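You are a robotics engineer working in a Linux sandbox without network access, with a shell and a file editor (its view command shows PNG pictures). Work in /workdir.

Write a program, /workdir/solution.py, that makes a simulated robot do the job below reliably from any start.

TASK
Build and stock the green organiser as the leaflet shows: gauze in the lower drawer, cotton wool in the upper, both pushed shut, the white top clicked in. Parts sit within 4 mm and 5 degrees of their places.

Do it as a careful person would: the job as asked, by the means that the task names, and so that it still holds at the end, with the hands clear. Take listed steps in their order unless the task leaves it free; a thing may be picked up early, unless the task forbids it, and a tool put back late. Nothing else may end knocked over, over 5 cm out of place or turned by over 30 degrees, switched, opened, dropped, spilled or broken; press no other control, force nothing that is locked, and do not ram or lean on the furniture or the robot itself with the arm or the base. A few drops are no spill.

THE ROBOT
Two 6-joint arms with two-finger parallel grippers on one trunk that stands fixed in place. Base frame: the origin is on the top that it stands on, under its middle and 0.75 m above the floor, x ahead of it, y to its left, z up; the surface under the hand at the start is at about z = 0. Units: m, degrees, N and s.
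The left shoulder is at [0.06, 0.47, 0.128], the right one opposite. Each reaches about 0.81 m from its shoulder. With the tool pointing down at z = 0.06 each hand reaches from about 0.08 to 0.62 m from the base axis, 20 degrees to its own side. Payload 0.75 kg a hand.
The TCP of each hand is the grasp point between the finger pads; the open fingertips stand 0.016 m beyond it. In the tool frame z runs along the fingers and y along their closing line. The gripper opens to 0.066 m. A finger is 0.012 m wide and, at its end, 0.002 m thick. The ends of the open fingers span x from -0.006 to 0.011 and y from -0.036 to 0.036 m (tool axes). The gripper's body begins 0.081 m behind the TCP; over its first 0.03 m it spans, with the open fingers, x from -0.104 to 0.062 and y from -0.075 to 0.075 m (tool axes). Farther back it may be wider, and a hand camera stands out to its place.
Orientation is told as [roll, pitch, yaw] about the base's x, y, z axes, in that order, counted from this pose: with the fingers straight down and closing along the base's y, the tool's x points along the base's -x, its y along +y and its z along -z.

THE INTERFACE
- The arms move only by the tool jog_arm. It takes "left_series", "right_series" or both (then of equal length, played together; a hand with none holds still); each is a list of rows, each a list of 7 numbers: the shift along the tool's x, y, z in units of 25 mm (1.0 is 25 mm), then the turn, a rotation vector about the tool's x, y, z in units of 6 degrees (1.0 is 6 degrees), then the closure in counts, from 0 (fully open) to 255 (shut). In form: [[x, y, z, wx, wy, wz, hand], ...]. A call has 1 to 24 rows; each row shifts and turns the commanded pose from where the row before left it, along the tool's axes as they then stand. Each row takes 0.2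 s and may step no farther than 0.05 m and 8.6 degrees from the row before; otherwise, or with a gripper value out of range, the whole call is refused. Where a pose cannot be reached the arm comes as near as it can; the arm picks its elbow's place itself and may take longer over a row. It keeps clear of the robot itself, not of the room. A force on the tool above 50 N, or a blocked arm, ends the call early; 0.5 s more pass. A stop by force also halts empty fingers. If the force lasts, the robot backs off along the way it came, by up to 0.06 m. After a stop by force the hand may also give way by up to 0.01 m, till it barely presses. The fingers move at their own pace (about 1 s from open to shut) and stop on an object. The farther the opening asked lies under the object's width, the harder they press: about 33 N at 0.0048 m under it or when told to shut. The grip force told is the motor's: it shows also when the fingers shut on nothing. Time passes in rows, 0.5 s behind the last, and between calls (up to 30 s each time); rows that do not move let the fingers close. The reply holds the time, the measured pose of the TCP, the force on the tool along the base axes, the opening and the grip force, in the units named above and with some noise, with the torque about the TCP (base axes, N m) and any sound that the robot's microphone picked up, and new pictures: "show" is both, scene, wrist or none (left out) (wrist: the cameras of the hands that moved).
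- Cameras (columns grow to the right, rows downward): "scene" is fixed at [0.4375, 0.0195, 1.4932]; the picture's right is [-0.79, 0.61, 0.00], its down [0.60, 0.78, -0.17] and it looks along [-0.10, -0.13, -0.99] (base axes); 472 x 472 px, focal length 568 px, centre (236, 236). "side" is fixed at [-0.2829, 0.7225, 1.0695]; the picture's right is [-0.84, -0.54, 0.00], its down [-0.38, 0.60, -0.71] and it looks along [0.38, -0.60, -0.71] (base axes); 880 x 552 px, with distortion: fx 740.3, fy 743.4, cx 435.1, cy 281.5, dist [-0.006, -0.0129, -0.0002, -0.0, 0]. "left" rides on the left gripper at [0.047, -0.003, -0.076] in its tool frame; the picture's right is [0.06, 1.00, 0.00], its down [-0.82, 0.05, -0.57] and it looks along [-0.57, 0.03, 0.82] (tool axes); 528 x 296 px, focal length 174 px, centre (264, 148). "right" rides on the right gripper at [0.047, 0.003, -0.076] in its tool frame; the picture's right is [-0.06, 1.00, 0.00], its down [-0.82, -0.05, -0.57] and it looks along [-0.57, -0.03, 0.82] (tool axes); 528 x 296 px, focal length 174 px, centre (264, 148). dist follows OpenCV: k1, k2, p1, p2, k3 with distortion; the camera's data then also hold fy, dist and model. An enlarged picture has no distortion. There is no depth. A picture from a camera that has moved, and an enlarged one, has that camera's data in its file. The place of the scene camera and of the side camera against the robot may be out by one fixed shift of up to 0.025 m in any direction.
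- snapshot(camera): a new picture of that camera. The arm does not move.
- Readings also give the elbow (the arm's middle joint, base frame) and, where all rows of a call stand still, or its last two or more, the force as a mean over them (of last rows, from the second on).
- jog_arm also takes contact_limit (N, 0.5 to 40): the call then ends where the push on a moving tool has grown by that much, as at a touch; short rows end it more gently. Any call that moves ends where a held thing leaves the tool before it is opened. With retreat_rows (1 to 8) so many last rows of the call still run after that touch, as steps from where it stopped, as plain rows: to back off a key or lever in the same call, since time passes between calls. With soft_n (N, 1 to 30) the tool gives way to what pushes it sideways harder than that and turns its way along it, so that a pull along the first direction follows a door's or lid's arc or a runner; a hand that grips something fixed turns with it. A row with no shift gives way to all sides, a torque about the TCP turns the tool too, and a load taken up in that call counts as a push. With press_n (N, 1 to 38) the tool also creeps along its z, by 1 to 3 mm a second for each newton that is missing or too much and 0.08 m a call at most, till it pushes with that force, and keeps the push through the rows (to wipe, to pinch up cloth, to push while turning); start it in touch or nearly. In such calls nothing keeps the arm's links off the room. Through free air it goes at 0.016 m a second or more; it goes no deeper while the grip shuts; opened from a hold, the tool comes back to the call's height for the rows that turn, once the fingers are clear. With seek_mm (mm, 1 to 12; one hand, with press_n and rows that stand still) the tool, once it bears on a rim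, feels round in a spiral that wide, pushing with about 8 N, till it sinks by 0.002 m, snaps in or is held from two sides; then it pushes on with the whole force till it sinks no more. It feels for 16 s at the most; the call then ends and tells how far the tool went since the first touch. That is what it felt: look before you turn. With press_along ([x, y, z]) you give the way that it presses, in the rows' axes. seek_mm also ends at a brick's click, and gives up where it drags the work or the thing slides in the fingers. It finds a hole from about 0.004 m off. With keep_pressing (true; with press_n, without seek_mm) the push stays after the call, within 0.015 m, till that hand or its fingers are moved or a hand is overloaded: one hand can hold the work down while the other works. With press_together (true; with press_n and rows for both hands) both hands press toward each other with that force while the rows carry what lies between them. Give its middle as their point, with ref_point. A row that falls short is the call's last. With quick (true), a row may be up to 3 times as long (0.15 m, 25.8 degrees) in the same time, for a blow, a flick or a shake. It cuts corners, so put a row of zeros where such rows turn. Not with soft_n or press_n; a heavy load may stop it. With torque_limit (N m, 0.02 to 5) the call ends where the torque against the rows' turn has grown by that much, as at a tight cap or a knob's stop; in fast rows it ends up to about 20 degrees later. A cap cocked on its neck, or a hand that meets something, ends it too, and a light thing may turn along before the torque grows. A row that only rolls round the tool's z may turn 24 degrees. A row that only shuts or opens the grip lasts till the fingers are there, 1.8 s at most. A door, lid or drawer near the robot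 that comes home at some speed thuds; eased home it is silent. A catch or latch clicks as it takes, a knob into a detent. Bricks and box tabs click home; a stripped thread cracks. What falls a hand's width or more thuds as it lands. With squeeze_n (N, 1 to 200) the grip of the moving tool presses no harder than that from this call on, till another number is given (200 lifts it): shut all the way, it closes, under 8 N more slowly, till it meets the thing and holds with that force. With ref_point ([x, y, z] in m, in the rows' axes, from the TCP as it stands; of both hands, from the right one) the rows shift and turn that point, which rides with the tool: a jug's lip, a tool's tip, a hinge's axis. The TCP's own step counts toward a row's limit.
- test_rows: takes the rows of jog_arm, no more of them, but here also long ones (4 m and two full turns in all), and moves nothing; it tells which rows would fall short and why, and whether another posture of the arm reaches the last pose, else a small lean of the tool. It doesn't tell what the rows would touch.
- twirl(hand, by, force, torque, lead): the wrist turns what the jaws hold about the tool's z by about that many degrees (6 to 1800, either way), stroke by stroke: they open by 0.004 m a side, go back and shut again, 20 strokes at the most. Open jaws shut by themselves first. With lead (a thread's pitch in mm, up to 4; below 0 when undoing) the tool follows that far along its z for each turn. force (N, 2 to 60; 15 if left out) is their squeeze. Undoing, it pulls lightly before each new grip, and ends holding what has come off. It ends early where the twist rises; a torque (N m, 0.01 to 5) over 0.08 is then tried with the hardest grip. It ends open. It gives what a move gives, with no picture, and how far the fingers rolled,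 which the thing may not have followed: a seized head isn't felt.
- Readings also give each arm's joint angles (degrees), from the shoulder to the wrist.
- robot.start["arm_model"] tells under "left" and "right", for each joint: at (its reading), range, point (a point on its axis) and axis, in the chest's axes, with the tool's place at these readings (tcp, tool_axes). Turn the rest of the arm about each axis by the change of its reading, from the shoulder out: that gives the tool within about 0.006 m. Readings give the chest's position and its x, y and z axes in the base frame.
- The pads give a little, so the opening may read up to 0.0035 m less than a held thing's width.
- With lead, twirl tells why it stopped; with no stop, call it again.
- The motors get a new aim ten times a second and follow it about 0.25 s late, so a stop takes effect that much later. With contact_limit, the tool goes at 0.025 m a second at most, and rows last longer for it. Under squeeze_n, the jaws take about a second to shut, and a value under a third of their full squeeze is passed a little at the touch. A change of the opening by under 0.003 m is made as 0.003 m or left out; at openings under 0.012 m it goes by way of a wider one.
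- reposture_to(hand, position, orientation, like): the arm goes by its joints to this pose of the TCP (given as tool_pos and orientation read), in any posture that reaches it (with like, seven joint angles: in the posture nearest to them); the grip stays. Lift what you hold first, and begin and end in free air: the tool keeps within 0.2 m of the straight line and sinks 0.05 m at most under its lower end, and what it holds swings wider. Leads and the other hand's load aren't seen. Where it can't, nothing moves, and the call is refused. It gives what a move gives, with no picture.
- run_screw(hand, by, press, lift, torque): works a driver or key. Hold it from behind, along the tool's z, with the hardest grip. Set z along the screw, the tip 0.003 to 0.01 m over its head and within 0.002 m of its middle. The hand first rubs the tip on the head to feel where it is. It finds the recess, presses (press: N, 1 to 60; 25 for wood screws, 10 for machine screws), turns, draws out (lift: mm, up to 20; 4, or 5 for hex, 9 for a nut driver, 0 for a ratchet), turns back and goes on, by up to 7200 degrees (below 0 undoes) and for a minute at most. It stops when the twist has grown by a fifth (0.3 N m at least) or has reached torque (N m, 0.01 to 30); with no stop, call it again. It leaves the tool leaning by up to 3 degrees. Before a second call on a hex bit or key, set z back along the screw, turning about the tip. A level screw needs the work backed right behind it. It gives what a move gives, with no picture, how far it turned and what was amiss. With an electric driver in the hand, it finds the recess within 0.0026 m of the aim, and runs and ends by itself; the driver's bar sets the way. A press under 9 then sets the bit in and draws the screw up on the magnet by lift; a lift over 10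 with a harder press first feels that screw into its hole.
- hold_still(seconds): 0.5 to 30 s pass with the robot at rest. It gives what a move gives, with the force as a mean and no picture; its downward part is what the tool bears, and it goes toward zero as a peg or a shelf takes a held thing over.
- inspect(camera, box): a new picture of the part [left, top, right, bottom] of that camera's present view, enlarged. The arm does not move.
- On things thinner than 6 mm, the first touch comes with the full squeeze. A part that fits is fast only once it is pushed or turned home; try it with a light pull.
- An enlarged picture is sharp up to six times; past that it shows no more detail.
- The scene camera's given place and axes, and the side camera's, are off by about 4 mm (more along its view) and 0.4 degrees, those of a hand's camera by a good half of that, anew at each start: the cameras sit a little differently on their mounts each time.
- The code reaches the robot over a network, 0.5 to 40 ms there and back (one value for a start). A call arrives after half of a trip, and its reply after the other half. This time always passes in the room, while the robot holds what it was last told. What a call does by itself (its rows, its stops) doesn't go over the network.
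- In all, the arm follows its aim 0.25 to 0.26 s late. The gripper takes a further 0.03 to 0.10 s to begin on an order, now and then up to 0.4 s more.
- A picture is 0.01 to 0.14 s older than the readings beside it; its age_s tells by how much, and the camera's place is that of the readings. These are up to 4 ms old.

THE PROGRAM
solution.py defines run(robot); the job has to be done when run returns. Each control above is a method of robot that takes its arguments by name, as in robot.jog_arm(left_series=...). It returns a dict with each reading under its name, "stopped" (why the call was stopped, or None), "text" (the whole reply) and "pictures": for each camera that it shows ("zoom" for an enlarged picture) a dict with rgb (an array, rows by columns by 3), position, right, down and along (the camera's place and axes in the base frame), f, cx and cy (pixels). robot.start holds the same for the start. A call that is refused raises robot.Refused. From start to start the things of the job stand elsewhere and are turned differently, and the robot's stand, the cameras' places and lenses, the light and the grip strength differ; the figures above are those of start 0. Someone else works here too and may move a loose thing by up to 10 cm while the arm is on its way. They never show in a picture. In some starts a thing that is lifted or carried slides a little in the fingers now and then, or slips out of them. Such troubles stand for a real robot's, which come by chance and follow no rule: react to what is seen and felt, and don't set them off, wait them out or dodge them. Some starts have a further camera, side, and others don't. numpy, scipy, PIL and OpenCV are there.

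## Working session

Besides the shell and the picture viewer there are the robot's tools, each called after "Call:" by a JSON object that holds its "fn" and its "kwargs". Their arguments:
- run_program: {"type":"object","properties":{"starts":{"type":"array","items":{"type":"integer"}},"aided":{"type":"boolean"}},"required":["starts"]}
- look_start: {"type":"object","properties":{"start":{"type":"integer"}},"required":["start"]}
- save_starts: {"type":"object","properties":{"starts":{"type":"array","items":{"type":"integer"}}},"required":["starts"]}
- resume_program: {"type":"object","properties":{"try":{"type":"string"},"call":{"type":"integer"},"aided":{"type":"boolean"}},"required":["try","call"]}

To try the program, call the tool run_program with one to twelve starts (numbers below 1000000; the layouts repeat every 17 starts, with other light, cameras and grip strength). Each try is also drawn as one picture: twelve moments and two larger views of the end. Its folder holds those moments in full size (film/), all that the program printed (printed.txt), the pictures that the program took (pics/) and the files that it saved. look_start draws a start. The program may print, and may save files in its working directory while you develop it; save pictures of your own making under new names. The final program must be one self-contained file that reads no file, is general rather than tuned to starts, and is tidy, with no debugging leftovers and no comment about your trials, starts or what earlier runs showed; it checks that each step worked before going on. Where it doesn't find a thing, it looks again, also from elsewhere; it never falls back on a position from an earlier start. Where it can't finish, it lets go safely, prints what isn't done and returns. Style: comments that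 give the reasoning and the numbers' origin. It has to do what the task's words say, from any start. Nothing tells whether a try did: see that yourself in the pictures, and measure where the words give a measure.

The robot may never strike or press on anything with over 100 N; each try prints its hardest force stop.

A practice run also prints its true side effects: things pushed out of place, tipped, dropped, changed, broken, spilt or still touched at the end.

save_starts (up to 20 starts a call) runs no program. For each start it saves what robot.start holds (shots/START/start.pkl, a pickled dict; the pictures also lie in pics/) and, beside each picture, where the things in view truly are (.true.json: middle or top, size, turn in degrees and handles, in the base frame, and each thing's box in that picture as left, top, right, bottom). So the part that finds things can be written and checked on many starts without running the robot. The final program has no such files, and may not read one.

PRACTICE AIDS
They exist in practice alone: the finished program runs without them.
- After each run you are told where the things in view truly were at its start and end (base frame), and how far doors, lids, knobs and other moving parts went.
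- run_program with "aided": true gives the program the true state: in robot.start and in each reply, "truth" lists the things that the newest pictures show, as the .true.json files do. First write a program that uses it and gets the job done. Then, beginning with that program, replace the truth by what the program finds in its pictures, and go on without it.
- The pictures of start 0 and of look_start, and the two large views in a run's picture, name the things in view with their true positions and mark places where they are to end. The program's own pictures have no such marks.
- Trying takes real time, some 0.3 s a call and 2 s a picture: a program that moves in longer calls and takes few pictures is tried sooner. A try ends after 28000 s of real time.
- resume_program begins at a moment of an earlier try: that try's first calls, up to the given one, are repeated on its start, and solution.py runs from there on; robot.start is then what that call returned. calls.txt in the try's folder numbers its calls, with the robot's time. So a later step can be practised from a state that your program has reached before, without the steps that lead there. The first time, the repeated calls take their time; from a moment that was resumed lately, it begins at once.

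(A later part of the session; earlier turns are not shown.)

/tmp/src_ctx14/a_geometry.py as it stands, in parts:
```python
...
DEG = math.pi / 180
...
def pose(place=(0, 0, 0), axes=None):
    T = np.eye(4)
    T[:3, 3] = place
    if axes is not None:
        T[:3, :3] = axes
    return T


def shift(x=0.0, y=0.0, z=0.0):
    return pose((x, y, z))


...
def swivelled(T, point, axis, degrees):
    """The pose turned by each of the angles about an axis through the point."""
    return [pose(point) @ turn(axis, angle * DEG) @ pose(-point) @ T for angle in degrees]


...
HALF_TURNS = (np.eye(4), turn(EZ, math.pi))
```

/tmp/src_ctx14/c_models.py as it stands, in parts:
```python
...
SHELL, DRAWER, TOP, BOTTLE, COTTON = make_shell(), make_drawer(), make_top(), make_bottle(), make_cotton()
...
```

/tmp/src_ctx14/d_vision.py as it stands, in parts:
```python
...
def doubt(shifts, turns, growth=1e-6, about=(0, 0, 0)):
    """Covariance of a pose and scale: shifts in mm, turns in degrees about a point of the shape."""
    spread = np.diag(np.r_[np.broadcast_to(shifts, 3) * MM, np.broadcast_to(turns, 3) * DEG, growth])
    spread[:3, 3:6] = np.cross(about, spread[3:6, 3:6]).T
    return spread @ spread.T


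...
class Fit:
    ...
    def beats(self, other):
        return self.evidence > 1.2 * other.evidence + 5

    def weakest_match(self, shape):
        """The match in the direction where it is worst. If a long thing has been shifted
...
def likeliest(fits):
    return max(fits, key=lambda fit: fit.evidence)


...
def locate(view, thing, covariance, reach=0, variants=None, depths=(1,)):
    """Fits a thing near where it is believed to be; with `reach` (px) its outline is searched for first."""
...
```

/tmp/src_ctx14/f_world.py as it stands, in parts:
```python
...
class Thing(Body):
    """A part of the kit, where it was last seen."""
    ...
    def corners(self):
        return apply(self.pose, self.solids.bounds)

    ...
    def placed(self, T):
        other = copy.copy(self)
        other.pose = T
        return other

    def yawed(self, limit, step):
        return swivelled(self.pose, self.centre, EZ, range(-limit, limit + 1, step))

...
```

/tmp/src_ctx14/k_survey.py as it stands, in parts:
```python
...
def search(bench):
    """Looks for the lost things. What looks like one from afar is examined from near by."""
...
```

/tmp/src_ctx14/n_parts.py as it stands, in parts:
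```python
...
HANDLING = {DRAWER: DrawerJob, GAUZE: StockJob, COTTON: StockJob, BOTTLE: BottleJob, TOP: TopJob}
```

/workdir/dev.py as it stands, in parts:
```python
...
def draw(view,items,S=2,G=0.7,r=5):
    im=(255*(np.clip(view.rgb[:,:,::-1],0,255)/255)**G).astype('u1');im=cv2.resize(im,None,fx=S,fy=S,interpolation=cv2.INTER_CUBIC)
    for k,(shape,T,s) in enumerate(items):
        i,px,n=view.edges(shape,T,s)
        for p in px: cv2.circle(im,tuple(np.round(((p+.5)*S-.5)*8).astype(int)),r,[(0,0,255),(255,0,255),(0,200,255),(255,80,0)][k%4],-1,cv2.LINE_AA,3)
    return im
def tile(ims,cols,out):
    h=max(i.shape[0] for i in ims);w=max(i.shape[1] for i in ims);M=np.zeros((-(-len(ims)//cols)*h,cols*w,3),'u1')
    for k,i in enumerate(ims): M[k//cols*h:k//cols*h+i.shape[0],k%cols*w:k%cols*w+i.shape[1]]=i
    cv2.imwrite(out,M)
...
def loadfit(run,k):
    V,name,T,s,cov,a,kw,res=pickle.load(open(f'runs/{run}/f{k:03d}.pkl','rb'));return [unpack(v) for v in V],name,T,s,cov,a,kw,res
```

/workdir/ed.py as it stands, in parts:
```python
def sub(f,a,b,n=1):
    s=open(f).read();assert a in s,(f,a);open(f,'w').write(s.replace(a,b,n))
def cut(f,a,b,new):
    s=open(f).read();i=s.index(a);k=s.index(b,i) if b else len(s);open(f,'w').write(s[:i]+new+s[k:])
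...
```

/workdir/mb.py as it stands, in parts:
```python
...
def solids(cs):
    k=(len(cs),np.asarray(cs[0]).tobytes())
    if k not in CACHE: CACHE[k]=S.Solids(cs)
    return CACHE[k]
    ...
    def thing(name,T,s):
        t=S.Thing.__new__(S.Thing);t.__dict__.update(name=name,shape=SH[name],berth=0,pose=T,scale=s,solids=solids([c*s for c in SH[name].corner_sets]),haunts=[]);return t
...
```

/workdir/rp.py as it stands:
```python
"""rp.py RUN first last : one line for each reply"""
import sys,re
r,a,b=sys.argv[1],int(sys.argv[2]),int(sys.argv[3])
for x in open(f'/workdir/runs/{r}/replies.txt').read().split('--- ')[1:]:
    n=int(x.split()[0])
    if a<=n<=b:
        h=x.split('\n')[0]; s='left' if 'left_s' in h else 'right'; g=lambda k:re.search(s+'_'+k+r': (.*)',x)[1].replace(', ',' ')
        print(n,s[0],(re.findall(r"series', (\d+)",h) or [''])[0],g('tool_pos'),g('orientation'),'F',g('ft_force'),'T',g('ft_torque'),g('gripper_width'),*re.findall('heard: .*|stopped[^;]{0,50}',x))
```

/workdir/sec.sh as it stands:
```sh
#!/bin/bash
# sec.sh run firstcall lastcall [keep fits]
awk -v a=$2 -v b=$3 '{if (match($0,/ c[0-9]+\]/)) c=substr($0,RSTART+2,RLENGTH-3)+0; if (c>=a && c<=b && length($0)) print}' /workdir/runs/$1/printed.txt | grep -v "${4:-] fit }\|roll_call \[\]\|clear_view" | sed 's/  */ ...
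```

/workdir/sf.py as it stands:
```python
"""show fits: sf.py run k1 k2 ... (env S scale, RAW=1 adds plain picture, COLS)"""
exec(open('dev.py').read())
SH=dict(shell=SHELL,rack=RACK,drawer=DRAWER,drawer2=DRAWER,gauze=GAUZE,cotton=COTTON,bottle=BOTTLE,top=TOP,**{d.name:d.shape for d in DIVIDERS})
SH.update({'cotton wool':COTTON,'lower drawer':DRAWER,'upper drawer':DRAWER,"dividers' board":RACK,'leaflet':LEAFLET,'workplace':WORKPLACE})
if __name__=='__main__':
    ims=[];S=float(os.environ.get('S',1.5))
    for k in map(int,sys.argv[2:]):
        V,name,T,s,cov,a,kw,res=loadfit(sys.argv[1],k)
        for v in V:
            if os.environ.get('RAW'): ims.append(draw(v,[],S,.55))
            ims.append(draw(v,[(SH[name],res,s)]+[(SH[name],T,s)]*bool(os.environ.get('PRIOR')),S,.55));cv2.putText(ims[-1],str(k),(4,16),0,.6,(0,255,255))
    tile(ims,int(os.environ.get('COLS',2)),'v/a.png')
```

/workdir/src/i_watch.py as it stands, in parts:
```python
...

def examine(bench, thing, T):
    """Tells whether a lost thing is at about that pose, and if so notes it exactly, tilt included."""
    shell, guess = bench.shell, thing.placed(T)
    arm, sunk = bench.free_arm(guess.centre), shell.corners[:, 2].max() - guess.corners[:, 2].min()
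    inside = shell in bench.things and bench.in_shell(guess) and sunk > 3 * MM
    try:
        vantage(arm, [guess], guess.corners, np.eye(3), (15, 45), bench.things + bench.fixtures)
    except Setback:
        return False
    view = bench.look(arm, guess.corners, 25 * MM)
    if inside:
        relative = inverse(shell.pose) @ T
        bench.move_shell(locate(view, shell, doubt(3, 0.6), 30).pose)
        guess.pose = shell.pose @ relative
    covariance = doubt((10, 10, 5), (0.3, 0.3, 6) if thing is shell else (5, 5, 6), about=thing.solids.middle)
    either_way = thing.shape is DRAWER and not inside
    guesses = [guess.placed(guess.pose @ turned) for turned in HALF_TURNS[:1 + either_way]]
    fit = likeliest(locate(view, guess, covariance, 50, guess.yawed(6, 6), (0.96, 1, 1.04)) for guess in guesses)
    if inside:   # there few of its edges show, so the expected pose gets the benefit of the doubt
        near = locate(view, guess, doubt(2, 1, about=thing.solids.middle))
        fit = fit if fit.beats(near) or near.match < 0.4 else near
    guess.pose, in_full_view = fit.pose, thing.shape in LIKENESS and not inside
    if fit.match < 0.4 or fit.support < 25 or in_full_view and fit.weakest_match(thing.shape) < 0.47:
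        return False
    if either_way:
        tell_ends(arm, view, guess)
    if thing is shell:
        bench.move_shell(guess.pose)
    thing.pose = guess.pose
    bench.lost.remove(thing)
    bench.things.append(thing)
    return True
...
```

```bash
cd /workdir && W=220 ./ev.sh 036_start219 | grep -v '^$' | head -30; cat dev.py | head -40; grep -n "def locate" -B2 -A48 src/d_vision.py
```

```text
== 036_start219
[247s c48] get_bearings shell err [-1.57 4.68 3.21 0. 0.08 0.07] 1.111/1.121 room [5.92 3.44 -0.07]
[331s c69] examine bottle False at [23.75 -35.06 2.14] err 6.1s
[364s c80] examine bottle False at [23.1 -34.34 2.14] err 4.6s
[378s c86] examine bottle False at [24.15 -35.66 2.14] err 4.8s
[391s c91] examine bottle False at [23.75 -35.46 2.14] err 4.8s
[442s c108] examine bottle False at [23.7 -34.14 2.14] err 4.9s
[466s c117] examine bottle False at [23.55 -35.66 2.14] err 7.8s
[478s c122] examine bottle False at [23.75 -35.46 2.14] err 5.0s
[498s c131] examine bottle False at [25.3 -33.86 2.14] err 5.7s
[509s c136] examine bottle False at [23.3 -34.54 2.14] err 4.9s
[533s c145] examine bottle False at [23.57 -35.6 2.14] err 10.0s
[534s c146] examine bottle False at [20.03 -35.6 2.14] err 1.2s
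[538s c148] examine bottle False at [35.4 7. 6.36] err 3.8s
[538s c148] roll_call ['bottle'] 290.5s
Stopped, not found: bottle. Not done: all steps.
[548s c151] VERDICT tld(243,-37,7;-1) lld(243,-52,7;-1) lsd(191,-82,7;-1 T3) lsd(137,-82,7;-1 T3) tsd(316,-193,7;-1) gd(-57,-189,-2;-10 T8) gd(-57,-189,-52;-10 T8) gau(-71,167,-4;-43 T11) fol(-112,20,-45;-41) spi(137,-22
[548s c151] end
import pickle,sys,time,glob,json,os
for f in sorted(glob.glob('/workdir/src/[a-z]_*.py')): exec(compile(open(f).read(),f,'exec'))
np.set_printoptions(precision=2,suppress=True,linewidth=200)
U6=np.array([1e3,1e3,1e3,1/DEG,1/DEG,1/DEG])
def draw(view,items,S=2,G=0.7,r=5):
    im=(255*(np.clip(view.rgb[:,:,::-1],0,255)/255)**G).astype('u1');im=cv2.resize(im,None,fx=S,fy=S,interpolation=cv2.INTER_CUBIC)
    for k,(shape,T,s) in enumerate(items):
        i,px,n=view.edges(shape,T,s)
        for p in px: cv2.circle(im,tuple(np.round(((p+.5)*S-.5)*8).astype(int)),r,[(0,0,255),(255,0,255),(0,200,255),(255,80,0)][k%4],-1,cv2.LINE_AA,3)
    return im
def tile(ims,cols,out):
    h=max(i.shape[0] for i in ims);w=max(i.shape[1] for i in ims);M=np.zeros((-(-len(ims)//cols)*h,cols*w,3),'u1')
    for k,i in enumerate(ims): M[k//cols*h:k//cols*h+i.shape[0],k%cols*w:k%cols*w+i.shape[1]]=i
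    cv2.imwrite(out,M)
def read_pose(r,n):
    a,b,c=np.radians(r[n+'_orientation']);return pose(r[n+'_tool_pos'],rot(EZ*c)@rot(EY*b)@rot(EX*a))@DOWN
def unpack(d):
    v=View.__new__(View);v.__dict__.update(d);v.rgb=cv2.imdecode(d['rgb'],1).astype('f4');v.smooth=cv2.GaussianBlur(v.rgb,(0,0),.6)
    v.screens=[]
    for n,c,T,b in d['screens']: B=Body(Solids(c),T,b);B.name=n;v.screens.append(B)
    return v
def loadfit(run,k):
    V,name,T,s,cov,a,kw,res=pickle.load(open(f'runs/{run}/f{k:03d}.pkl','rb'));return [unpack(v) for v in V],name,T,s,cov,a,kw,res
291-
292-
293:def locate(view, thing, covariance, reach=0, variants=None, depths=(1,)):
294-    """Fits a thing near where it is believed to be; with `reach` (px) its outline is searched for first."""
295-    view = view.without(thing)
296-    stray = thing.shape.roughness * view.f / norm(thing.centre - view.camera[:3, 3])
297-    if stray > 1:
298-        view, reach = view.shrunk(stray), round(reach / stray)
299-    starts = [thing.pose]
300-    if reach:
301-        starts += search_edges(view, thing.shape, variants or [thing.pose], thing.scale, reach, depths)
302-    best = likeliest(fit_edges([view], thing, covariance, drift_to(thing, start)) for start in starts)
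303-    return fit_edges([view], thing, covariance, best.drift, 4)
304-
305-
306-def triangulate(views, thing, covariance, *search):
307-    """Fits a thing to each of two views and to both at once. Returns the best fit and the part of the drift that it tells."""
308-    halves, both = (slice(7), slice(7, 14)), [view.without(thing) for view in views]
309-    singles = [locate(view, thing, covariance[half, half], *search) for view, half in zip(views, halves)]
310-    joint = [fit_edges(both, thing, covariance, np.concatenate([fit.drift for fit in singles]), 4)]
311-    if joint[0].match < 0.65:
312-        # One view alone is easily wrong about the distance.
313-        for (view, half, fit), farther in itertools.product(zip(views, halves, singles), (-0.04, -0.02, 0, 0.02, 0.04)):
314-            drift = drift_to(thing, pose(farther * (thing.centre - view.camera[:3, 3])) @ fit.pose)
315-            drifts = covariance[:, half] @ np.linalg.solve(covariance[half, half], drift)
316-            joint.append(fit_edges(both, thing, covariance, drifts, seeds=12))
317-    fits = [*zip(singles, halves), *zip(joint, itertools.repeat(slice(14)))]
318-    return max(fits, key=lambda item: (item[0].is_sound, item[0].evidence))
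```

```bash
cd /workdir && python3 sf.py 036_start219 39 40 41 && echo ok
```

```text
ok
```

View /workdir/v/a.png

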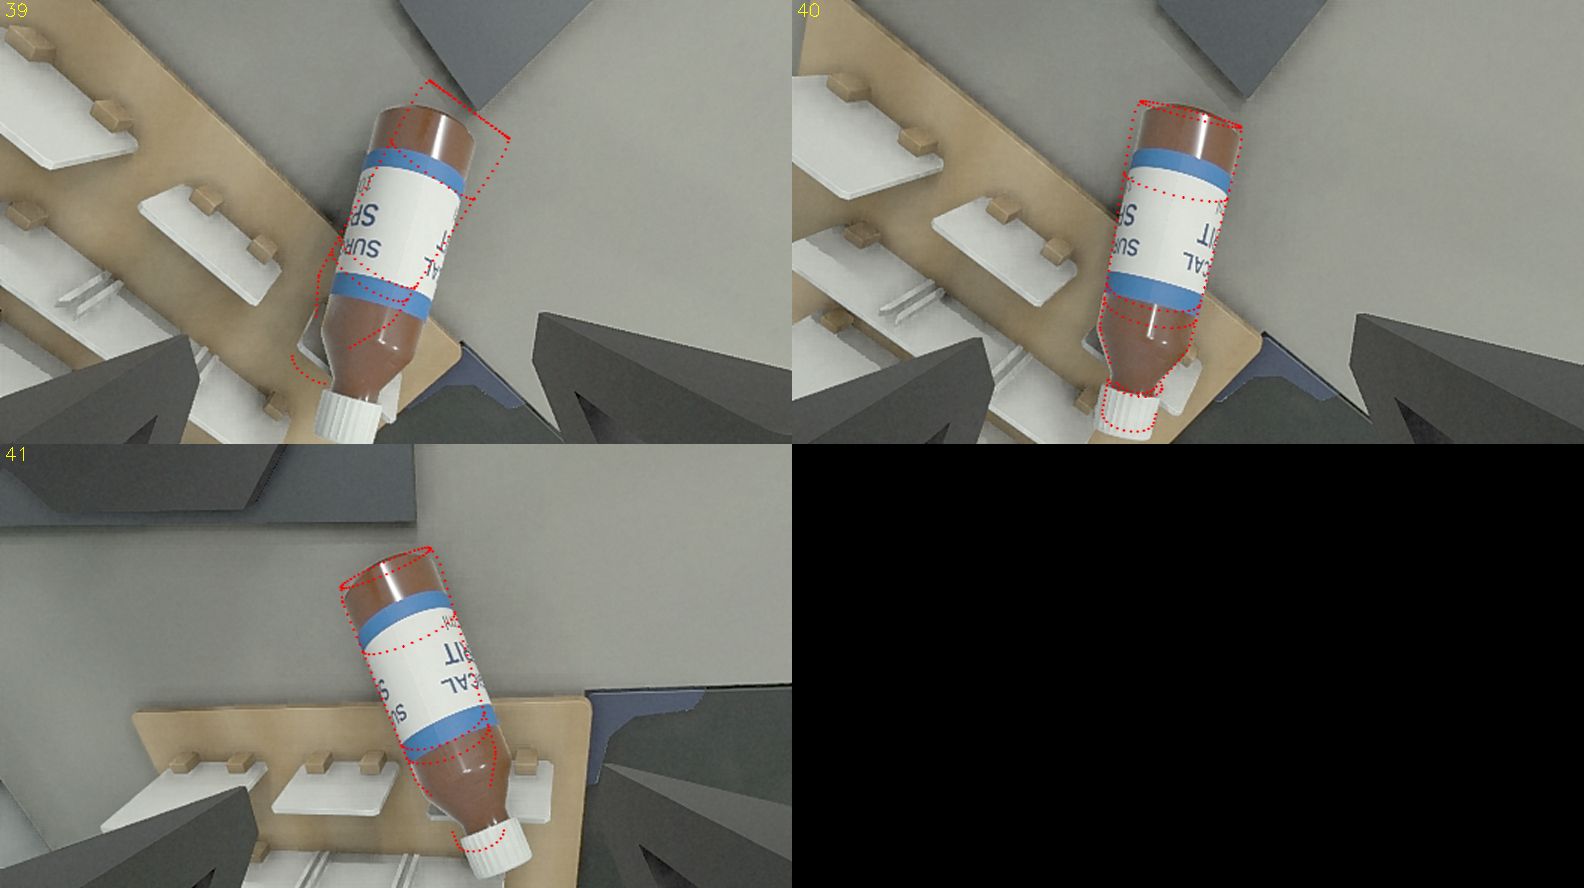

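```bash
cd /workdir && grep -n "def search_edges" -A42 src/d_vision.py; grep -n "class Fit" -A45 src/d_vision.py; grep -n "def swivelled" -A6 src/*.py
```

```text
256:def search_edges(view, shape, variants, scale, reach, depths, keep=4):
257-    """Poses that are worth refining: the outline of each variant of the pose, at several
258-    relative distances, is slid over the picture by up to `reach` px."""
259-    pad = reach + 60
260-    maps = np.pad(edge_maps(view, 1.6), ((pad, pad), (pad, pad), (0, 0)))
261-    steps = np.arange(-reach, reach + 1, 2)
262-    slides = ((steps[:, None] * maps.shape[1] + steps) * 8).ravel()
263-    typical = variants[len(variants) // 2]
264-    index = view.edges(shape, typical, scale)[0]
265-    index = index[shape.weight[index] > 0.5]
266-    if len(index) < 8:
267-        return []
268-    index = index[np.linspace(0, len(index) - 1, min(len(index), 400)).astype(int)]
269-    middle, eye = apply(typical, shape.points[index].mean(0) * scale), view.camera[:3, 3]
270-    found = []
271-    for variant, depth in itertools.product(variants, depths):
272-        T = pose((middle - eye) * (depth - 1)) @ variant
273-        points = apply(T, shape.points[index] * scale)
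274-        pixels = view.pixels(points)
275-        tangents = view.pixels(points + MM * shape.along[index] @ T[:3, :3].T) - pixels
276-        columns, rows = (np.clip(pixels.round(), -59, view.size + 58).astype(int) + pad).T
277-        cells = (rows * maps.shape[1] + columns) * 8 + direction_of(tangents[:, ::-1] * (1, -1))
278-        score = maps.ravel()[slides[:, None] + cells].mean(1).reshape(len(steps), -1)
279-        score *= 1 - 0.15 * np.add.outer(steps ** 2, steps ** 2) / reach ** 2   # along a straight edge, all slides do alike
280-        peaks = np.argwhere((score == ndimage.maximum_filter(score, 3)) & (score >= 0.85 * score.max()))
281-        found += [(score[r, c], T, np.array([steps[c], steps[r]])) for r, c in peaks]
282-    chosen = []
283-    for _, T, slide in sorted(found, key=lambda item: -item[0]):
284-        if len(chosen) < keep and all(norm(slide - other) > 4 for _, other in chosen):
285-            chosen.append((T, slide))
286-    poses = []
287-    for T, slide in chosen:
288-        old, new = unit(view.rays([view.pixels(middle), view.pixels(middle) + slide]))
289-        poses.append(pose(eye, rot(np.cross(old, new))) @ pose(-eye) @ T)
290-    return poses
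291-
292-
293-def locate(view, thing, covariance, reach=0, variants=None, depths=(1,)):
294-    """Fits a thing near where it is believed to be; with `reach` (px) its outline is searched for first."""
295-    view = view.without(thing)
296-    stray = thing.shape.roughness * view.f / norm(thing.centre - view.camera[:3, 3])
297-    if stray > 1:
298-        view, reach = view.shrunk(stray), round(reach / stray)
154:class Fit:
155-    pose: np.ndarray
156-    scale: float
157-    match: float = 0.0            # share of the expected edges that a picture shows; of several, the worst
158-    support: float = 0.0          # weighted number of edge points found, likewise
159-    covariance: np.ndarray = None
160-    evidence: float = -np.inf     # support beyond what chance gives, less a price for straying from the belief
161-    drift: np.ndarray = None      # shift, turn and growth from the belief, for one view after another
162-    view: View = None             # the first of the views
163-
164-    @property
165-    def is_sound(self):
166-        return self.match > 0.42 and self.support > 12
167-
168-    def beats(self, other):
169-        return self.evidence > 1.2 * other.evidence + 5
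170-
171-    def weakest_match(self, shape):
172-        """The match in the direction where it is worst. If a long thing has been shifted
173-        lengthwise, its sides still match, but its ends do not."""
174-        offers = self.view and edge_offers(self.view, shape, self.pose, self.scale, 3)
175-        if not offers:
176-            return 0.0
177-        place, merit, weight, _ = offers
178-        normals = self.view.edges(shape, self.pose, self.scale)[2]
179-        met = edges_met(place, merit, 1.5)
180-        return eigh((normals.T * weight * met) @ normals + np.eye(2), (normals.T * weight) @ normals + 2 * np.eye(2))[0][0]
181-
182-    def has_slid(self, shape):
183-        """Would the shape fit much better up to 100 mm farther along its length?"""
184-        def evidence(step):
185-            offers = edge_offers(self.view, shape, self.pose @ pose(step * MM * lengthwise), self.scale, 4)
186-            return (edges_met(*offers[:2], 2.5) - CHANCE) @ offers[2] if offers else 0.0
187-
188-        lengthwise = np.eye(3)[np.argmax(shape.high - shape.low)]
189-        return max(evidence(step) for step in range(-99, 100, 3) if abs(step) > 10) > 1.2 * evidence(0) + 5
190-
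191-
192-def edges_met(place, merit, blur):
193-    return (merit * np.exp(-0.5 * (place / blur) ** 2)).max(1)
194-
195-
196-def likeliest(fits):
197-    return max(fits, key=lambda fit: fit.evidence)
198-
199-
src/a_geometry.py:72:def swivelled(T, point, axis, degrees):
src/a_geometry.py-73-    """The pose turned by each of the angles about an axis through the point."""
src/a_geometry.py-74-    return [pose(point) @ turn(axis, angle * DEG) @ pose(-point) @ T for angle in degrees]
src/a_geometry.py-75-
src/a_geometry.py-76-
src/a_geometry.py-77-def apply(T, points):
src/a_geometry.py-78-    return np.asarray(points, float) @ T[:3, :3].T + T[:3, 3]
```

```bash
cd /workdir && cat > an83.py <<'E'
from dev import *
run='036_start219';ims=[]
for k in range(36,60):
    try: V,name,T,s,cov,a,kw,res=loadfit(run,k)
    except FileNotFoundError: continue
    if 'bottle' not in name.lower(): print(k,name);continue
    view=V[0];guess=Thing('bottle',BOTTLE,T,s);t0=time.time()
    covariance = doubt((10, 10, 5), (5, 5, 6), about=guess.solids.middle)
    f0=locate(view, guess, covariance, 50, guess.yawed(6, 6), (0.96, 1, 1.04))
    out=[]
    for axis in T[:3,:3].T:
        if abs(axis[2])>.7: continue
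        for P in swivelled(T,guess.centre,axis,(-30,-15,15,30)):
            g=guess.placed(P);g.pose=shift(z=guess.corners[:,2].min()-g.corners[:,2].min())@P
            out.append(locate(view, g, covariance, 50, g.yawed(12, 6), (0.96, 1, 1.04)))
    f=likeliest(out);g=guess.placed(f.pose)
    print(k,'%.2f %.0f'%(f0.match,f0.evidence),' '.join('%.2f'%o.match for o in out),'| %.2f %.0f w%.2f'%(f.match,f.evidence,f.weakest_match(BOTTLE)),g.centre*1e3,'tilt %.0f'%(math.acos(f.pose[2,2])/DEG),'%.1fs'%(time.time()-t0))
    ims.append(draw(view,[(BOTTLE,f.pose,s)],1))
tile(ims,3,'v/a.png')
E
python3 an83.py; python3 - <<'E'
import json,glob
for f in glob.glob('/workdir/runs/036_start219/*.json')[:3]: print(f)
E
```

```text
36 gauze
37 cotton wool
38 top
39 0.24 -10 0.60 0.49 0.33 0.26 0.38 0.40 0.41 0.40 | 0.60 44 w0.75 [ 237.69 -342.11   41.23] tilt 60 1.7s
40 0.37 9 0.60 0.57 0.34 0.30 0.37 0.40 0.40 0.36 | 0.60 48 w0.75 [ 237.94 -342.13   40.79] tilt 61 1.7s
41 0.32 1 0.57 0.39 0.32 0.30 0.36 0.37 0.37 0.35 | 0.57 37 w0.79 [ 237.9  -342.18   40.73] tilt 61 1.7s
42 0.31 -1 0.59 0.53 0.34 0.30 0.33 0.35 0.35 0.37 | 0.59 41 w0.77 [ 237.56 -341.68   41.39] tilt 60 1.7s
43 0.34 2 0.62 0.52 0.32 0.25 0.38 0.34 0.35 0.38 | 0.62 56 w0.78 [ 237.46 -341.54   42.25] tilt 62 1.7s
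44 0.19 -21 0.25 0.20 0.16 0.16 0.20 0.16 0.19 0.20 | 0.25 -13 w0.38 [ 237.94 -344.44   49.99] tilt 56 1.6s
45 0.41 4 0.57 0.47 0.35 0.32 0.37 0.35 0.34 0.37 | 0.57 40 w0.78 [ 237.95 -342.15   40.87] tilt 60 1.6s
46 0.22 -24 0.18 0.20 0.22 0.31 0.24 0.21 0.19 0.20 | 0.31 -1 w0.37 [ 245.78 -337.75   46.36] tilt 120 1.6s
47 0.28 -6 0.64 0.65 0.27 0.29 0.32 0.32 0.30 0.31 | 0.64 60 w0.81 [ 238.61 -342.28   43.32] tilt 62 1.5s
48 0.27 -11 0.31 0.30 0.19 0.21 0.29 0.27 0.26 0.28 | 0.31 -2 w0.43 [ 242.75 -351.06   48.33] tilt 58 1.6s
49 0.25 -11 0.21 0.25 0.25 0.32 0.23 0.24 0.24 0.26 | 0.32 -8 w0.45 [ 218.02 -357.17   30.37] tilt 129 1.7s
50 0.23 -11 0.24 0.22 0.32 0.23 0.25 0.29 0.24 0.23 | 0.32 1 w0.36 [343.23  62.96  64.95] tilt 18 1.5s
```

```bash
cd /workdir && PYTHONPATH=. python3 - <<'E'
from ed import *
sub(I,'''def examine(bench, thing, T):
    """Tells whether a lost thing is at about that pose, and if so notes it exactly, tilt included."""
    shell, guess = bench.shell, thing.placed(T)
''','''def propped(thing):
    """The thing tilted about its level axes, as if it leant on something."""
    for axis in thing.pose[:3, :3].T[np.abs(thing.pose[2, :3]) < 0.7]:
        for T in swivelled(thing.pose, thing.centre, axis, (-30, -15, 15, 30)):
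            yield thing.placed(shift(z=thing.corners[:, 2].min() - thing.placed(T).corners[:, 2].min()) @ T)


def examine(bench, thing, T):
    """Tells whether a lost thing is at about that pose, and if so notes it exactly, tilt included."""
    def best_fit(guesses):
        covariance = doubt((10, 10, 5), (0.3, 0.3, 6) if thing is shell else (5, 5, 6), about=thing.solids.middle)
        return likeliest(locate(view, each, covariance, 50, each.yawed(12, 6), (0.96, 1, 1.04)) for each in guesses)

    shell, guess = bench.shell, thing.placed(T)
''')
cut(I,'''    covariance = doubt((10, 10, 5), (0.3, 0.3, 6) if thing is shell else (5, 5, 6), about=thing.solids.middle)
    either_way''','''    guess.pose, in_full_view''','''    either_way = thing.shape is DRAWER and not inside
    fit = best_fit(guess.placed(guess.pose @ turned) for turned in HALF_TURNS[:1 + either_way])
    if inside:   # there few of its edges show, so the expected pose gets the benefit of the doubt
        near = locate(view, guess, doubt(2, 1, about=thing.solids.middle))
        fit = fit if fit.beats(near) or near.match < 0.4 else near
    elif thing.shape in HANDLING:
        tilted = best_fit(propped(guess))
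        fit = tilted if tilted.match > 0.5 and tilted.beats(fit) else fit
''')
E
W=220 ./ev.sh 036_start218 | grep -v '^$' | head -30; ./job.sh 036_start218 'DividerJob tall long' | cut -c1-200 | head -50; sed -n 1,330p src/g_arm.py
```

```text
== 036_start218
[218s c48] get_bearings shell err [-2.27 -1.06 -0.97 -0.25 -0.09 0.07] 1.057/1.054 room [-1.48 -1.87 0.2 ]
tall long divider: the shell has moved
tall long divider: no arm can get there
[509s c127] examine tall long divider False at [34.16 -45.41 5.56] err 5.9s
[540s c136] examine tall long divider False at [11.6 -0.8 3.79] err 10.7s
tall long divider: no arm can get there
Stopped, the tall long divider could not be put in its place. Not done: tall long divider, low long divider, left short divider, right short divider, tall short divider, lower drawer, gauze, upper drawer, cotton wool, bo
[604s c145] VERDICT tld(280,107,16;2 T90) lld(282,109,6;2 T3) lsd(236,78,7;2) lsd(185,78,7;2) tsd(352,-20,7;2) gd(-56,-128,-3;-39 T5) gd(-56,-128,-50;-39 T5) gau(-178,200,5;-32) fol(-295,149,-42;14) spi(65,-70,-2) ot(376
[604s c145] end
c82] plan DividerJob tall long divider right cost [0.45] z [0. 0. -1.]
c90] take ('width', 0.0018, 32.8) 11.6s
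c102] [105.95 84.97 96.74 44.21 3.86 -162.62] ERR [-11.99 -6.08 27.17] yaw 4.0 tilt 51
tall long divider: the shell has moved
c114] [47.65 77.8 97.47 -30.4 -6.23 176.73] ERR [-0.32 1.13 -0.37] yaw 0.7 tilt 20
tall long divider: the shell has moved
tall long divider: no arm can get there
c127] examine tall long divider False at [34.16 -45.41 5.56] err 5.9s
c132] clear_view [array([-0.05, 0.18, 0.25]), array([-0.01, -0.24, 0.23])] 16.2s
c136] examine tall long divider False at [11.6 -0.8 3.79] err 10.7s
c139] examine tall long divider True at [42.8 -44.8 0.85] err [102. 2. -23.] 8.4s
tall long divider: no arm can get there
tall long divider: no arm can get there
tall long divider: no arm can get there
Stopped, the tall long divider could not be put in its place. Not done: tall long divider, low long divider, left short divider, r
c145] clear_view [array([-0.05, 0.18, 0.25]), array([0.04, -0.13, 0.28])] 10.5s
c145] VERDICT tld(280,107,16;2 T90) lld(282,109,6;2 T3) lsd(236,78,7;2) lsd(185,78,7;2) tsd(352,-20,7;2) gd(-56,-128,-3;-39 T5) gd
c145] end


































# --------------------------------------------------------------------------------------
# Moving an arm. Postures and poses are the true ones, that is, the readings plus the joints' offsets.
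# --------------------------------------------------------------------------------------

ROW_TIME, MAX_ROWS = 0.2, 23   # a call's 24th row is kept for settling
ROW_UNITS = np.repeat([25 * MM, 6 * DEG], 3)
FULL_OPENING = 66 * MM
EMPTY = 0.7 * MM         # the thinnest wall reads more than twice this in the grip
FRICTION = np.array([0.12, 0.62, 0.45, 0.03, 0.2, 0.2]) * DEG   # how far each joint trails its aim
STIFFNESS = np.array([43, 265, 227, 78, 37, 10])                # N m per radian by which a joint is held off its aim
SCATTER = 0.12 * DEG     # a joint sticks and slips, so each of its moves ends about this far off
FREE = 14 * MM           # room kept on the way through open air
BACK = shift(z=-35 * MM)   # along the tool: takes the fingertips off what they held


@dataclass
class Hand:
    opening: float = FULL_OPENING
    load: Thing = None
    grip: np.ndarray = None       # the load's pose in the tool frame
    source: np.ndarray = None     # the load's poses just above where it was taken, and there


class Arm:
    def __init__(self, bench, name):
        self.bench, self.name = bench, name
        start = bench.robot.start
        self.chain = Chain(start["arm_model"][name], np.array(start["chest position"]))
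        self.hand, self.closure = Hand(), 0
        self.offsets = np.zeros(6)
        self.take_readings(start)
        self.given_mount = inverse(self.read_tool) @ given_camera(start["pictures"][name])
        self.mount = self.given_mount
        self.berth = 15 * MM      # till the offsets are known
        self.forget_command()

    def take_readings(self, reply):
        roll, pitch, yaw = np.radians(reply[self.name + "_orientation"])
        self.read_tool = pose(reply[self.name + "_tool_pos"], rot(EZ * yaw) @ rot(EY * pitch) @ rot(EX * roll)) @ DOWN
        self.hand.opening = max(reply[self.name + "_gripper_width"], 0.0)
        load = self.hand.load
        if load and self.hand.opening < EMPTY:
            self.hand.load = None
            self.bench.lose(load)
        elif load:
            load.pose = self.tool @ self.hand.grip

    def forget_command(self):
        """At the start, after a stop and after rows that fell short, the robot's aim is about where the tool is."""
        self.command, self.droop = self.read_tool, np.zeros(6)

    @property
    def joints(self):
        return self.chain.joints(self.read_tool) + self.offsets

    @property
    def tool(self):
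        return self.chain.tool(self.joints)

    @property
    def other(self):
        return next(arm for arm in self.bench.arms if arm is not self)

    def strain(self, q):
        return strain(q - self.offsets)

    # ---- room

    def parts(self, postures, hand):
        upper, fore, tool = self.chain.frames(np.atleast_2d(postures))
        parts = [(UPPER_ARM, upper), (FOREARM, fore), (OUTRIGGER, tool), (PALM, tool), (fingers(round(hand.opening / MM)), tool)]
        return parts + ([(hand.load.solids, tool @ hand.grip)] if hand.load else [])

    def bodies(self, postures=None, hand=None, berth=0.0):
        parts = self.parts(self.joints if postures is None else postures, hand or Hand(self.hand.opening))
        return [Body(solids, T, berth + self.berth) for solids, poses in parts for T in poses]

    def obstacles(self):
        return self.bench.bodies() + self.other.bodies(berth=6 * MM)

    def clearance(self, postures, hand, obstacles, enough=FREE):
        """For each posture, the least room around the arm and its load, up to `enough`."""
        parts = self.parts(postures, hand)
        least = FOREARM.gaps(OUTRIGGER, inverse(parts[1][1]) @ parts[2][1], 1 * MM) + enough - 1 * MM
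        for body in obstacles:
            if body is not hand.load:
                back, berth = inverse(body.pose), math.hypot(body.berth, self.berth)
                for solids, poses in parts[1:] if body.solids is PEDESTAL else parts:
                    least = np.minimum(least, body.solids.gaps(solids, back @ poses, enough + berth) - berth)
        return least

    def is_free(self, postures, obstacles, hand=None):
        return self.clearance(postures, hand or self.hand, obstacles) > FREE - 0.1 * MM

    # ---- rows

    def jog(self, rows, **options):
        reply = self.bench.call("jog_arm", **{self.name + "_series": rows}, **options)
        if reply["stopped"] or "out of reach" in reply["text"]:
            self.forget_command()
        return reply

    def follow(self, postures, in_air=True, may_stop=True):
        """One row for each posture and one to settle. Each joint's aim leads it by its friction and droop."""
        start, here, side, rows = self.joints, self.joints, np.zeros(6), []
        trust = np.where(np.abs(postures[-1] - here) > 4 * DEG, 0.7, 0.3)
        for q in (*postures, postures[-1]):
            moves = np.abs(q - here) > 0.04 * DEG
            here, side = np.where(moves, q, here), np.where(moves, np.sign(q - here), side)
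            aim = self.chain.tool(here - self.offsets + self.droop + side * FRICTION)
            step = numbers(inverse(self.command) @ aim)
            step /= max(1, norm(step[:3]) / (49 * MM), norm(step[3:]) / (8.4 * DEG))   # the longest row allowed
            rows.append([*map(float, step / ROW_UNITS), self.closure])
            self.command = self.command @ small(step)
        reply = self.jog(rows)
        if reply["stopped"] and may_stop:
            if "left the tool" not in reply["stopped"]:   # else the way back would lead onto what has fallen
                self.back_off([start, *postures])
            raise Setback(f"the {self.name} arm was {reply['stopped']}")
        if in_air:
            self.droop += trust * np.abs(side) * np.clip(here - self.joints, -1.5 * DEG, 1.5 * DEG)
        return reply

    def back_off(self, postures):
        """Goes back the way it came, and from now on keeps farther from the furniture that was near."""
        here = self.joints
        for body in self.bench.fixtures[1:]:
            body.berth += 5 * MM * (not self.is_free(here, [body])[0])
        self.follow(postures[max(sweep(postures, here).argmin() - 1, 0)::-1], in_air=False, may_stop=False)

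    def swing(self, goal):
        """Straight through joint space, easing in and out."""
        start = self.joints
        tools = self.chain.tool(np.linspace(start, goal, 11))
        pace = np.max([np.divide(gap(a, b), (34 * MM, 6 * DEG)) for a, b in zip(tools, tools[1:])]) * 10
        calls = math.ceil(pace / (MAX_ROWS - 3) + 1e-9)
        for end in np.linspace(start, goal, calls + 1)[1:]:
            rows = np.arange(math.ceil(pace / calls) + 2)
            speed = np.minimum(np.minimum(rows + 1, rows[::-1] + 1), 3)
            self.follow(self.joints + np.outer(np.cumsum(speed) / speed.sum(), end - self.joints))

    def line(self, start, goal, step, turn_step=4 * DEG):
        distance, angle = gap(start, goal)
        count = max(1, math.ceil(max(distance / step, angle / turn_step)))
        return self.chain.joints(np.array([between(start, goal, (k + 1) / count) for k in range(count)]))

    def glide(self, *goals, speed=0.06, **options):
        """The tool goes along straight lines."""
        postures = np.vstack([self.line(a, b, speed * ROW_TIME) for a, b in zip((self.tool, *goals), goals)])
        for part in np.array_split(postures, math.ceil(len(postures) / MAX_ROWS)):
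            self.follow(part, **options)

    def steer(self, goal, points, gauge):
        """Corrects till the points (tool frame) are where the goal has them, by as few joints as will do.
        The gauge is a matrix that turns a miss into parts of what is allowed."""
        def misses(q):
            return ((apply(goal, points) - apply(self.chain.tool(q), points)) @ gauge).ravel()

        for _ in range(8):
            here, miss = self.joints, misses(self.joints)
            if np.abs(miss).max() < 1:
                return
            if sweep(here, self.chain.joints(goal)) > 12 * MM:
                self.glide(goal)
                continue
            rates = np.transpose([(miss - misses(here + 1e-4 * axis)) / 1e-4 for axis in np.eye(6)])
            choices = []
            for used in itertools.product((1, 0), repeat=6):
                change = np.linalg.lstsq(rates * used, miss, rcond=1e-3)[0]
                choices.append((norm(miss - rates @ change) ** 2 + norm(rates * used * SCATTER) ** 2, change))
            change = min(choices, key=lambda choice: choice[0])[1]
            if not change.any():
                return
            self.follow([here + change])

    def press(self, force):
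        """Leans the fingertips on what they touch and eases off again. Each joint's aim is moved by just
        what gives its share of the force, so that nothing is pushed sideways."""
        here = self.joints
        tips = apply_each(self.chain.tool(here + 1e-4 * np.eye(6)), TIP * EZ[None])[:, 0]
        torques = (tips - apply(self.tool, TIP * EZ)) @ force / 1e-4
        return self.follow(here + np.outer(np.r_[0.1:1:8j, 1, 1, 1:0:5j], torques / STIFFNESS), in_air=False)

    @contextmanager
    def venture(self):
        """Whatever is done within, a setback brings the tool straight back to where it is now."""
        start = self.tool
        try:
            yield
        except Setback:
            self.glide(start, speed=0.03, in_air=False)
            raise

    def set_opening(self, opening, **options):
        closure = round(255 * (1 - min(opening / FULL_OPENING, 1)))
        if closure != self.closure:
            self.closure = closure
            self.jog([[0.0] * 6 + [closure]], **options)

    def back_out(self, opening):
        self.hand.load = None
        self.set_opening(opening)
        self.glide(self.chain.eased(self.tool @ BACK), in_air=False)

    # ---- routes

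    def stations(self, count):
        """Random easy postures with the hand above the clutter."""
        random = self.bench.random
        places = self.chain.shoulder * (1, 1, 0) + random.uniform((-0.16, -0.5, CLUTTER + 0.04), (0.44, 0.5, 0.38), (count, 3))
        q = self.chain.joints(np.array([pose(p, rot(np.r_[random.normal(0, 0.35, 2), 0]) @ rot(EZ * random.uniform(-4, 4))) @ DOWN
                                        for p in places]))
        return q[self.strain(q) < 1]

    def travel(self, goal):
        if sweep(goal, self.joints) > 2 * MM:
            for q in Router(self, goal).route():
                self.swing(q)

    def travel_to_any(self, postures, reserved=()):
        """Goes to the first of the postures that is free, also of the reserved bodies, and within reach."""
        obstacles = self.obstacles() + list(reserved)
        free = (q for q in postures if self.strain(q) < np.inf and self.is_free(q, obstacles)[0])
        for q in itertools.islice(free, 3):
            try:
                return self.travel(q)
            except Setback:
                continue
        raise Setback(f"no free place for the {self.name} arm")

    def give_way(self, reserved):
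        """Leaves the reserved bodies' space, if it can with 50 mm to spare."""
        if not self.is_free(self.joints, reserved)[0]:
            stations = self.stations(800)
            room = self.clearance(stations, self.hand, reserved, 50 * MM)
            self.travel_to_any(stations[np.argsort(sweep(stations, self.joints) - 10 * room)], reserved)

    def viewpoints(self, target, distances, slants, count=800):
        """Postures that put the target into the upper half of the picture, which the fingers leave clear."""
        random = self.bench.random
        tools = [pose(target) @ turn(EZ, random.uniform(-math.pi, math.pi)) @ turn(EY, random.uniform(*slants) * DEG)
                 @ shift(z=random.uniform(*distances)) @ DOWN @ turn(EZ, random.uniform(-math.pi, math.pi))
                 @ turn(EX, -18 * DEG) @ inverse(self.mount) for _ in range(count)]
        q = self.chain.joints(np.array(tools))
        return q[self.strain(q) < 1]


class Router:
    """Finds postures for an arm to swing through; if it can, over the clutter, which may have been moved."""

    STEP = 12 * MM

    def __init__(self, arm, goal):
        self.arm, self.ends, obstacles = arm, np.array([arm.joints, goal]), arm.obstacles()
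        # What the arm seems to be in already is reckoned apart, or that would excuse it from clearing the rest.
        entered = [body for body in obstacles if arm.clearance(arm.joints, arm.hand, [body])[0] < 0]
        self.groups = [(group, arm.clearance(self.ends, arm.hand, group).clip((-np.inf, 0)) - 1.5 * MM)
                       for group in ([body for body in obstacles if body not in entered], *zip(entered))]
        self.growth, self.plenty = 0.06, FREE - 0.1 * MM

    def roomy(self, q):
        """Near a tight end, less room will do."""
        gain = self.growth * sweep(q[:, None], self.ends)
        return np.all([self.arm.clearance(q, self.arm.hand, group) >= (rooms + gain).min(1).clip(max=self.plenty)
                       for group, rooms in self.groups], axis=0)

    def passes(self, a, b):
        q = np.linspace(a, b, 3 + int(sweep(a, b) / self.STEP))
        return all(self.roomy(q[k::3]).all() for k in range(3))

    def raised(self, q):
        arm = self.arm
        lowest = min(apply(poses[0], solids.corners)[:, 2].min() for solids, poses in arm.parts(q, arm.hand)[2:])
        for rise in np.arange(arm.bench.table + CLUTTER + FREE - lowest, 10 * MM, -30 * MM):
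            higher = arm.chain.joints(shift(z=rise) @ arm.chain.tool(q))
            if arm.strain(higher) < np.inf and self.passes(q, higher):
                return [q, higher]
        return [q]

    def targets(self, routes):
        """Postures anywhere, and around the ends of the routes."""
        arm, random = self.arm, self.arm.bench.random
        tips = np.array([routes[k][-1] for k in random.integers(len(routes), size=30)])
        nudges = np.array([pose(step) for step in random.normal(0, 0.07, (len(tips), 3))])
        q = np.vstack([arm.stations(30), arm.chain.joints(nudges @ arm.chain.tool(tips)),
                       tips + random.normal(0, 20 * DEG, tips.shape) * random.integers(2, size=tips.shape)])
        return q[arm.strain(q) < np.inf]

    def grow(self, routes, targets):
        """Adds to the routes the nearest one's extension toward each target, as far as there is room. Returns these."""
        tips = np.array([route[-1] for route in routes])
        nearest = sweep(targets[:, None], tips).argmin(1)
        ends, going = tips[nearest], np.arange(len(targets))
        while len(going):
            parts = (np.arange(4) * self.STEP / (sweep(targets[going], ends[going])[:, None] + 1e-9)).clip(max=1)
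            q = ends[going, None] + parts[..., None] * (targets - ends)[going, None]
            steps = self.roomy(q[:, 1:].reshape(-1, 6)).reshape(-1, 3).cumprod(1).sum(1)
            ends[going] = q[np.arange(len(q)), steps]
            going = going[(steps == 3) & (parts[:, 3] < 1)]
        longer = [routes[k] + [end] for k, end in zip(nearest, ends)]
        routes += [route for route in longer if sweep(*route[-2:]) > MM]
        return longer

    def shortened(self, route):
        short, rest = route[:1], route[1:]
        while rest:
            k = next((k for k in range(len(rest) - 1, 0, -1) if self.passes(short[-1], rest[k])), 0)
            short, rest = short + [rest[k]], rest[k + 1:]
        return short

    def route(self):
        if sweep(*self.ends) < 0.1 and self.passes(*self.ends):
            return self.ends[1:]
        out, home = map(self.raised, self.ends)
        if self.passes(out[-1], home[-1]):
            return out[1:] + home[::-1]
        # Two trees of routes grow from the ends by turns, till they meet. Each round settles for less room.
        trees = [out, out[:1]], [home, home[:1]]
        for k, (self.growth, self.plenty) in enumerate(np.linspace((self.growth, self.plenty), (0, -0.7 * self.arm.berth), 40)):
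            grown = self.grow(trees[k % 2], self.targets(trees[k % 2]))
            answers = self.grow(trees[1 - k % 2], np.array([route[-1] for route in grown]))
            whole = [(a + b[-2::-1])[::(-1) ** k] for a, b in zip(grown, answers) if sweep(a[-1], b[-1]) < MM]
            if whole:
                return self.shortened(min(whole, key=lambda route: sweep(route[1:], route[:-1]).sum()))[1:]
        raise Setback(f"no free way for the {self.arm.name} arm")
```

```bash
cd /workdir && ./sec.sh 036_start218 82 127 | cut -c1-230 | head -50; python3 rp.py 036_start218 90 116 | cut -c1-200 | head -40
```

```text
[343s c82] plan DividerJob tall long divider right cost [0.45] at [-35.94 0. 65.34] z [0. 0. -1.] x [-1. 0. 0.] end [44.3 18.9 2.2]
[354s c90] take ('width', 0.0018, 32.8) 11.6s
[390s c98] __init__ [2.67 -148. 250.66] 20.6s
[409s c102] measure [105.95 84.97 96.74 44.21 3.86 -162.62] ERR [-11.99 -6.08 27.17] yaw 4.0 tilt 51 z [0.024, 0.186] shell [0.336, -0.106, 0.053] -104.0 19.0s
tall long divider: the shell has moved
[443s c110] __init__ [-21.16 -104.77 232.2 ] 10.9s
[466s c114] measure [47.65 77.8 97.47 -30.4 -6.23 176.73] ERR [-0.32 1.13 -0.37] yaw 0.7 tilt 20 z [0.078, 0.194] shell [0.283, -0.103, 0.053] -104.0 23.5s
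tall long divider: the shell has moved
tall long divider: no arm can get there
[509s c127] examine tall long divider False at [34.16 -45.41 5.56] err
90 r 5 [0.343 -0.418 0.1005] [0.0 1.8 -108.9] F [2.2 -0.9 -7.7] T [0.02 -0.31 0.02] 0.0018
91 r 6 [0.3429 -0.4173 0.1839] [0.2 2.0 -108.6] F [2.9 -0.1 -6.2] T [0.16 -0.27 -0.01] 0.0015
92 r 19 [0.3835 -0.3352 0.2037] [1.4 1.3 -12.7] F [-7.7 -2.9 -2.9] T [-0.12 -0.04 -0.03] 0.0015
93 r 19 [0.3997 -0.242 0.2146] [1.1 -0.7 82.4] F [-7.7 -6.4 -5.7] T [0.03 -0.38 -0.15] 0.0018
94 r 4 [0.3972 -0.2392 0.1874] [1.9 -0.4 83.2] F [2.2 -0.6 3.8] T [-0.32 0.02 -0.11] 0.0018
95 l 4 [0.4907 0.2293 0.1801] [-15.3 11.5 74.4] F [1.1 0.0 -6.3] T [-0.1 -0.32 0.05] 0.066
96 l 22 [0.4738 0.1194 0.1692] [5.1 -24.4 -33.2] F [-9.7 8.7 -3.4] T [-0.03 0.04 0.04] 0.066
97 l 22 [0.4121 -0.0079 0.1719] [35.2 19.9 -136.5] F [-7.4 12.9 -2.9] T [0.14 -0.09 0.04] 0.066
98 l 22 [0.2897 -0.1357 0.185] [-44.1 38.5 87.5] F [-2.1 5.4 2.0] T [0.21 0.14 0.3] 0.066
103 r  [0.3971 -0.2389 0.1872] [1.9 -0.5 83.2] F [2.1 -1.2 3.8] T [-0.26 -0.02 -0.1] 0.0018
105 l 15 [0.1654 -0.0284 0.2538] [8.9 14.3 141.3] F [2.0 -9.8 -0.7] T [-0.28 -0.18 -0.01] 0.066
106 r 4 [0.3963 -0.2374 0.1874] [2.3 -1.3 88.2] F [1.0 -0.6 -1.3] T [-0.2 -0.36 -0.16] 0.0018
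107 r 9 [0.3334 -0.211 0.2208] [3.3 -30.2 70.6] F [11.0 5.5 2.3] T [-0.37 -0.03 0.05] 0.0018
108 r 4 [0.3355 -0.2067 0.2048] [3.2 -31.4 70.3] F [3.9 -1.3 13.0] T [-0.15 0.01 0.09] 0.0018
109 l 16 [0.2696 -0.0894 0.2035] [30.7 53.1 -178.7] F [-0.5 2.6 3.5] T [0.13 0.1 0.26] 0.066
110 l 5 [0.2686 -0.0906 0.157] [30.7 53.1 -179.0] F [0.2 -2.0 4.0] T [0.1 -0.01 0.32] 0.066
115 r  [0.3357 -0.2066 0.2042] [3.2 -31.4 70.2] F [3.4 -0.3 10.8] T [-0.08 -0.05 0.04] 0.0018
```

```bash
cd /workdir && cat > an84.py <<'E'
import re,glob,collections
import numpy as np
rows=[]
for f in sorted(glob.glob('runs/0[1-3]*/printed.txt')):
    plan=None;first=False
    for l in open(f):
        m=re.search(r'plan DividerJob (.*) (left|right) cost .* at \[([^\]]*)\] z \[([^\]]*)\]',l)
        if m: plan=(m[1],round(float(m[3].split()[0])),m[4]);first=False
        elif re.search(r'\] plan ',l): plan=None
        if plan and '] take' in l: first=True
        m=re.search(r'measure \[([^\]]*)\] ERR \[([^\]]*)\].*',l)
        if m and plan and first:
            v=np.array(m[1].split(),float);first=False
            rows.append((f.split('/')[1],plan[0],plan[1],v))
        if plan and first and re.match(r'[a-z ]+divider: ',l): rows.append((f.split('/')[1],plan[0],plan[1],l.strip()));first=False
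C=collections.Counter((r[1],abs(r[2])//10*10) for r in rows);print(sorted(C.items()))
for r in rows:
    if isinstance(r[3],str): print(r)
    elif np.abs(r[3][3:5]).max()>7: print(r)
E
python3 an84.py | cut -c1-260
```

```text
[(('tall long divider', 30), 2), (('tall short divider', 0), 1)]
('027_start167', 'tall short divider', 0, 'tall short divider: the shell has moved')
('032_start188', 'tall long divider', -35, 'tall long divider: the shell has moved')
('036_start218', 'tall long divider', -36, 'tall long divider: the shell has moved')
```

```bash
cd /workdir && sed -i "s/m=re.search(r'measure \\\\\[(\[^\\\\\]\]\*)\\\\\] ERR.*/m=re.search(r'measure \\\\[([^\\\\]]*)\\\\]',l)/" an84.py; grep -n "m=re.search(r'measure" an84.py; grep -n "measure" runs/036_start213/printed.txt | head -5 | cut -c1-250;  grep -n "plan Div" runs/036_start213/printed.txt | head -2 | cut -c1-250; grep -l "swivelled" runs/*/printed.txt | wc -l;  grep "swivelled" runs/*/printed.txt | cut -d: -f2 | sort | uniq -c
```

```text
11:        m=re.search(r'measure \[([^\]]*)\]',l)
78:[ 397s c96] measure [ 51.75  21.38 116.35   0.61   0.25  -0.45] cam [-0.27  0.3  -0.16 -0.08  0.03  0.05] ERR [ 0.01  0.24 -1.  ] yaw -0.4 tilt 0 z [0.123, 0.192] shell [0.398, -0.109, 0.052] -99.0 5.3s
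82:[ 408s c101] measure [47.93 21.45 74.66 -0.24  0.04  0.06] cam [-0.52  0.51 -0.37 -0.1  -0.05 -0.01] ERR [ 0.15 -0.53 -1.6 ] yaw 0.1 tilt 1 z [0.079, 0.148] shell [0.398, -0.109, 0.052] -99.0 8.1s
86:[ 424s c114] measure [44.   18.89 66.29 -0.11  0.3  -0.02] cam [-0.37  0.65 -0.75 -0.1  -0.1   0.02] ERR [-0.16 -0.68 -1.36] yaw -0.0 tilt 0 z [0.07, 0.14] shell [0.398, -0.108, 0.052] -99.0 6.3s
90:[ 434s c119] measure [44.94 19.66 63.18 -0.09  0.13  0.01] cam [-0.34  0.45 -0.93 -0.15 -0.09  0.02] ERR [ 0.72  0.11 -1.61] yaw 0.0 tilt 0 z [0.067, 0.136] shell [0.399, -0.107, 0.052] -99.0 5.9s
93:[ 443s c124] measure [43.67 19.67 52.74 -0.07  0.34  0.08] cam [-0.37  0.75 -0.83 -0.1  -0.18  0.02] ERR [ 0.51  0.26 -1.53] yaw 0.1 tilt 0 z [0.056, 0.125] shell [0.4, -0.107, 0.052] -99.0 5.8s
70:[ 344s c76] plan DividerJob tall long divider right cost [2.34] at [-22.18   0.    64.7 ] z [ 0.21  0.   -0.98] x [0.98 0.   0.21] end [44.3 18.9  2.2] 7.1s
100:[ 457s c133] plan DividerJob low long divider right cost [1.37] at [ 1.37  0.   41.84] z [ 0.34  0.   -0.94] x [0.94 0.   0.34] end [ 44.3 -23.    2.2] 2.2s
1
      1 tall short divider
```

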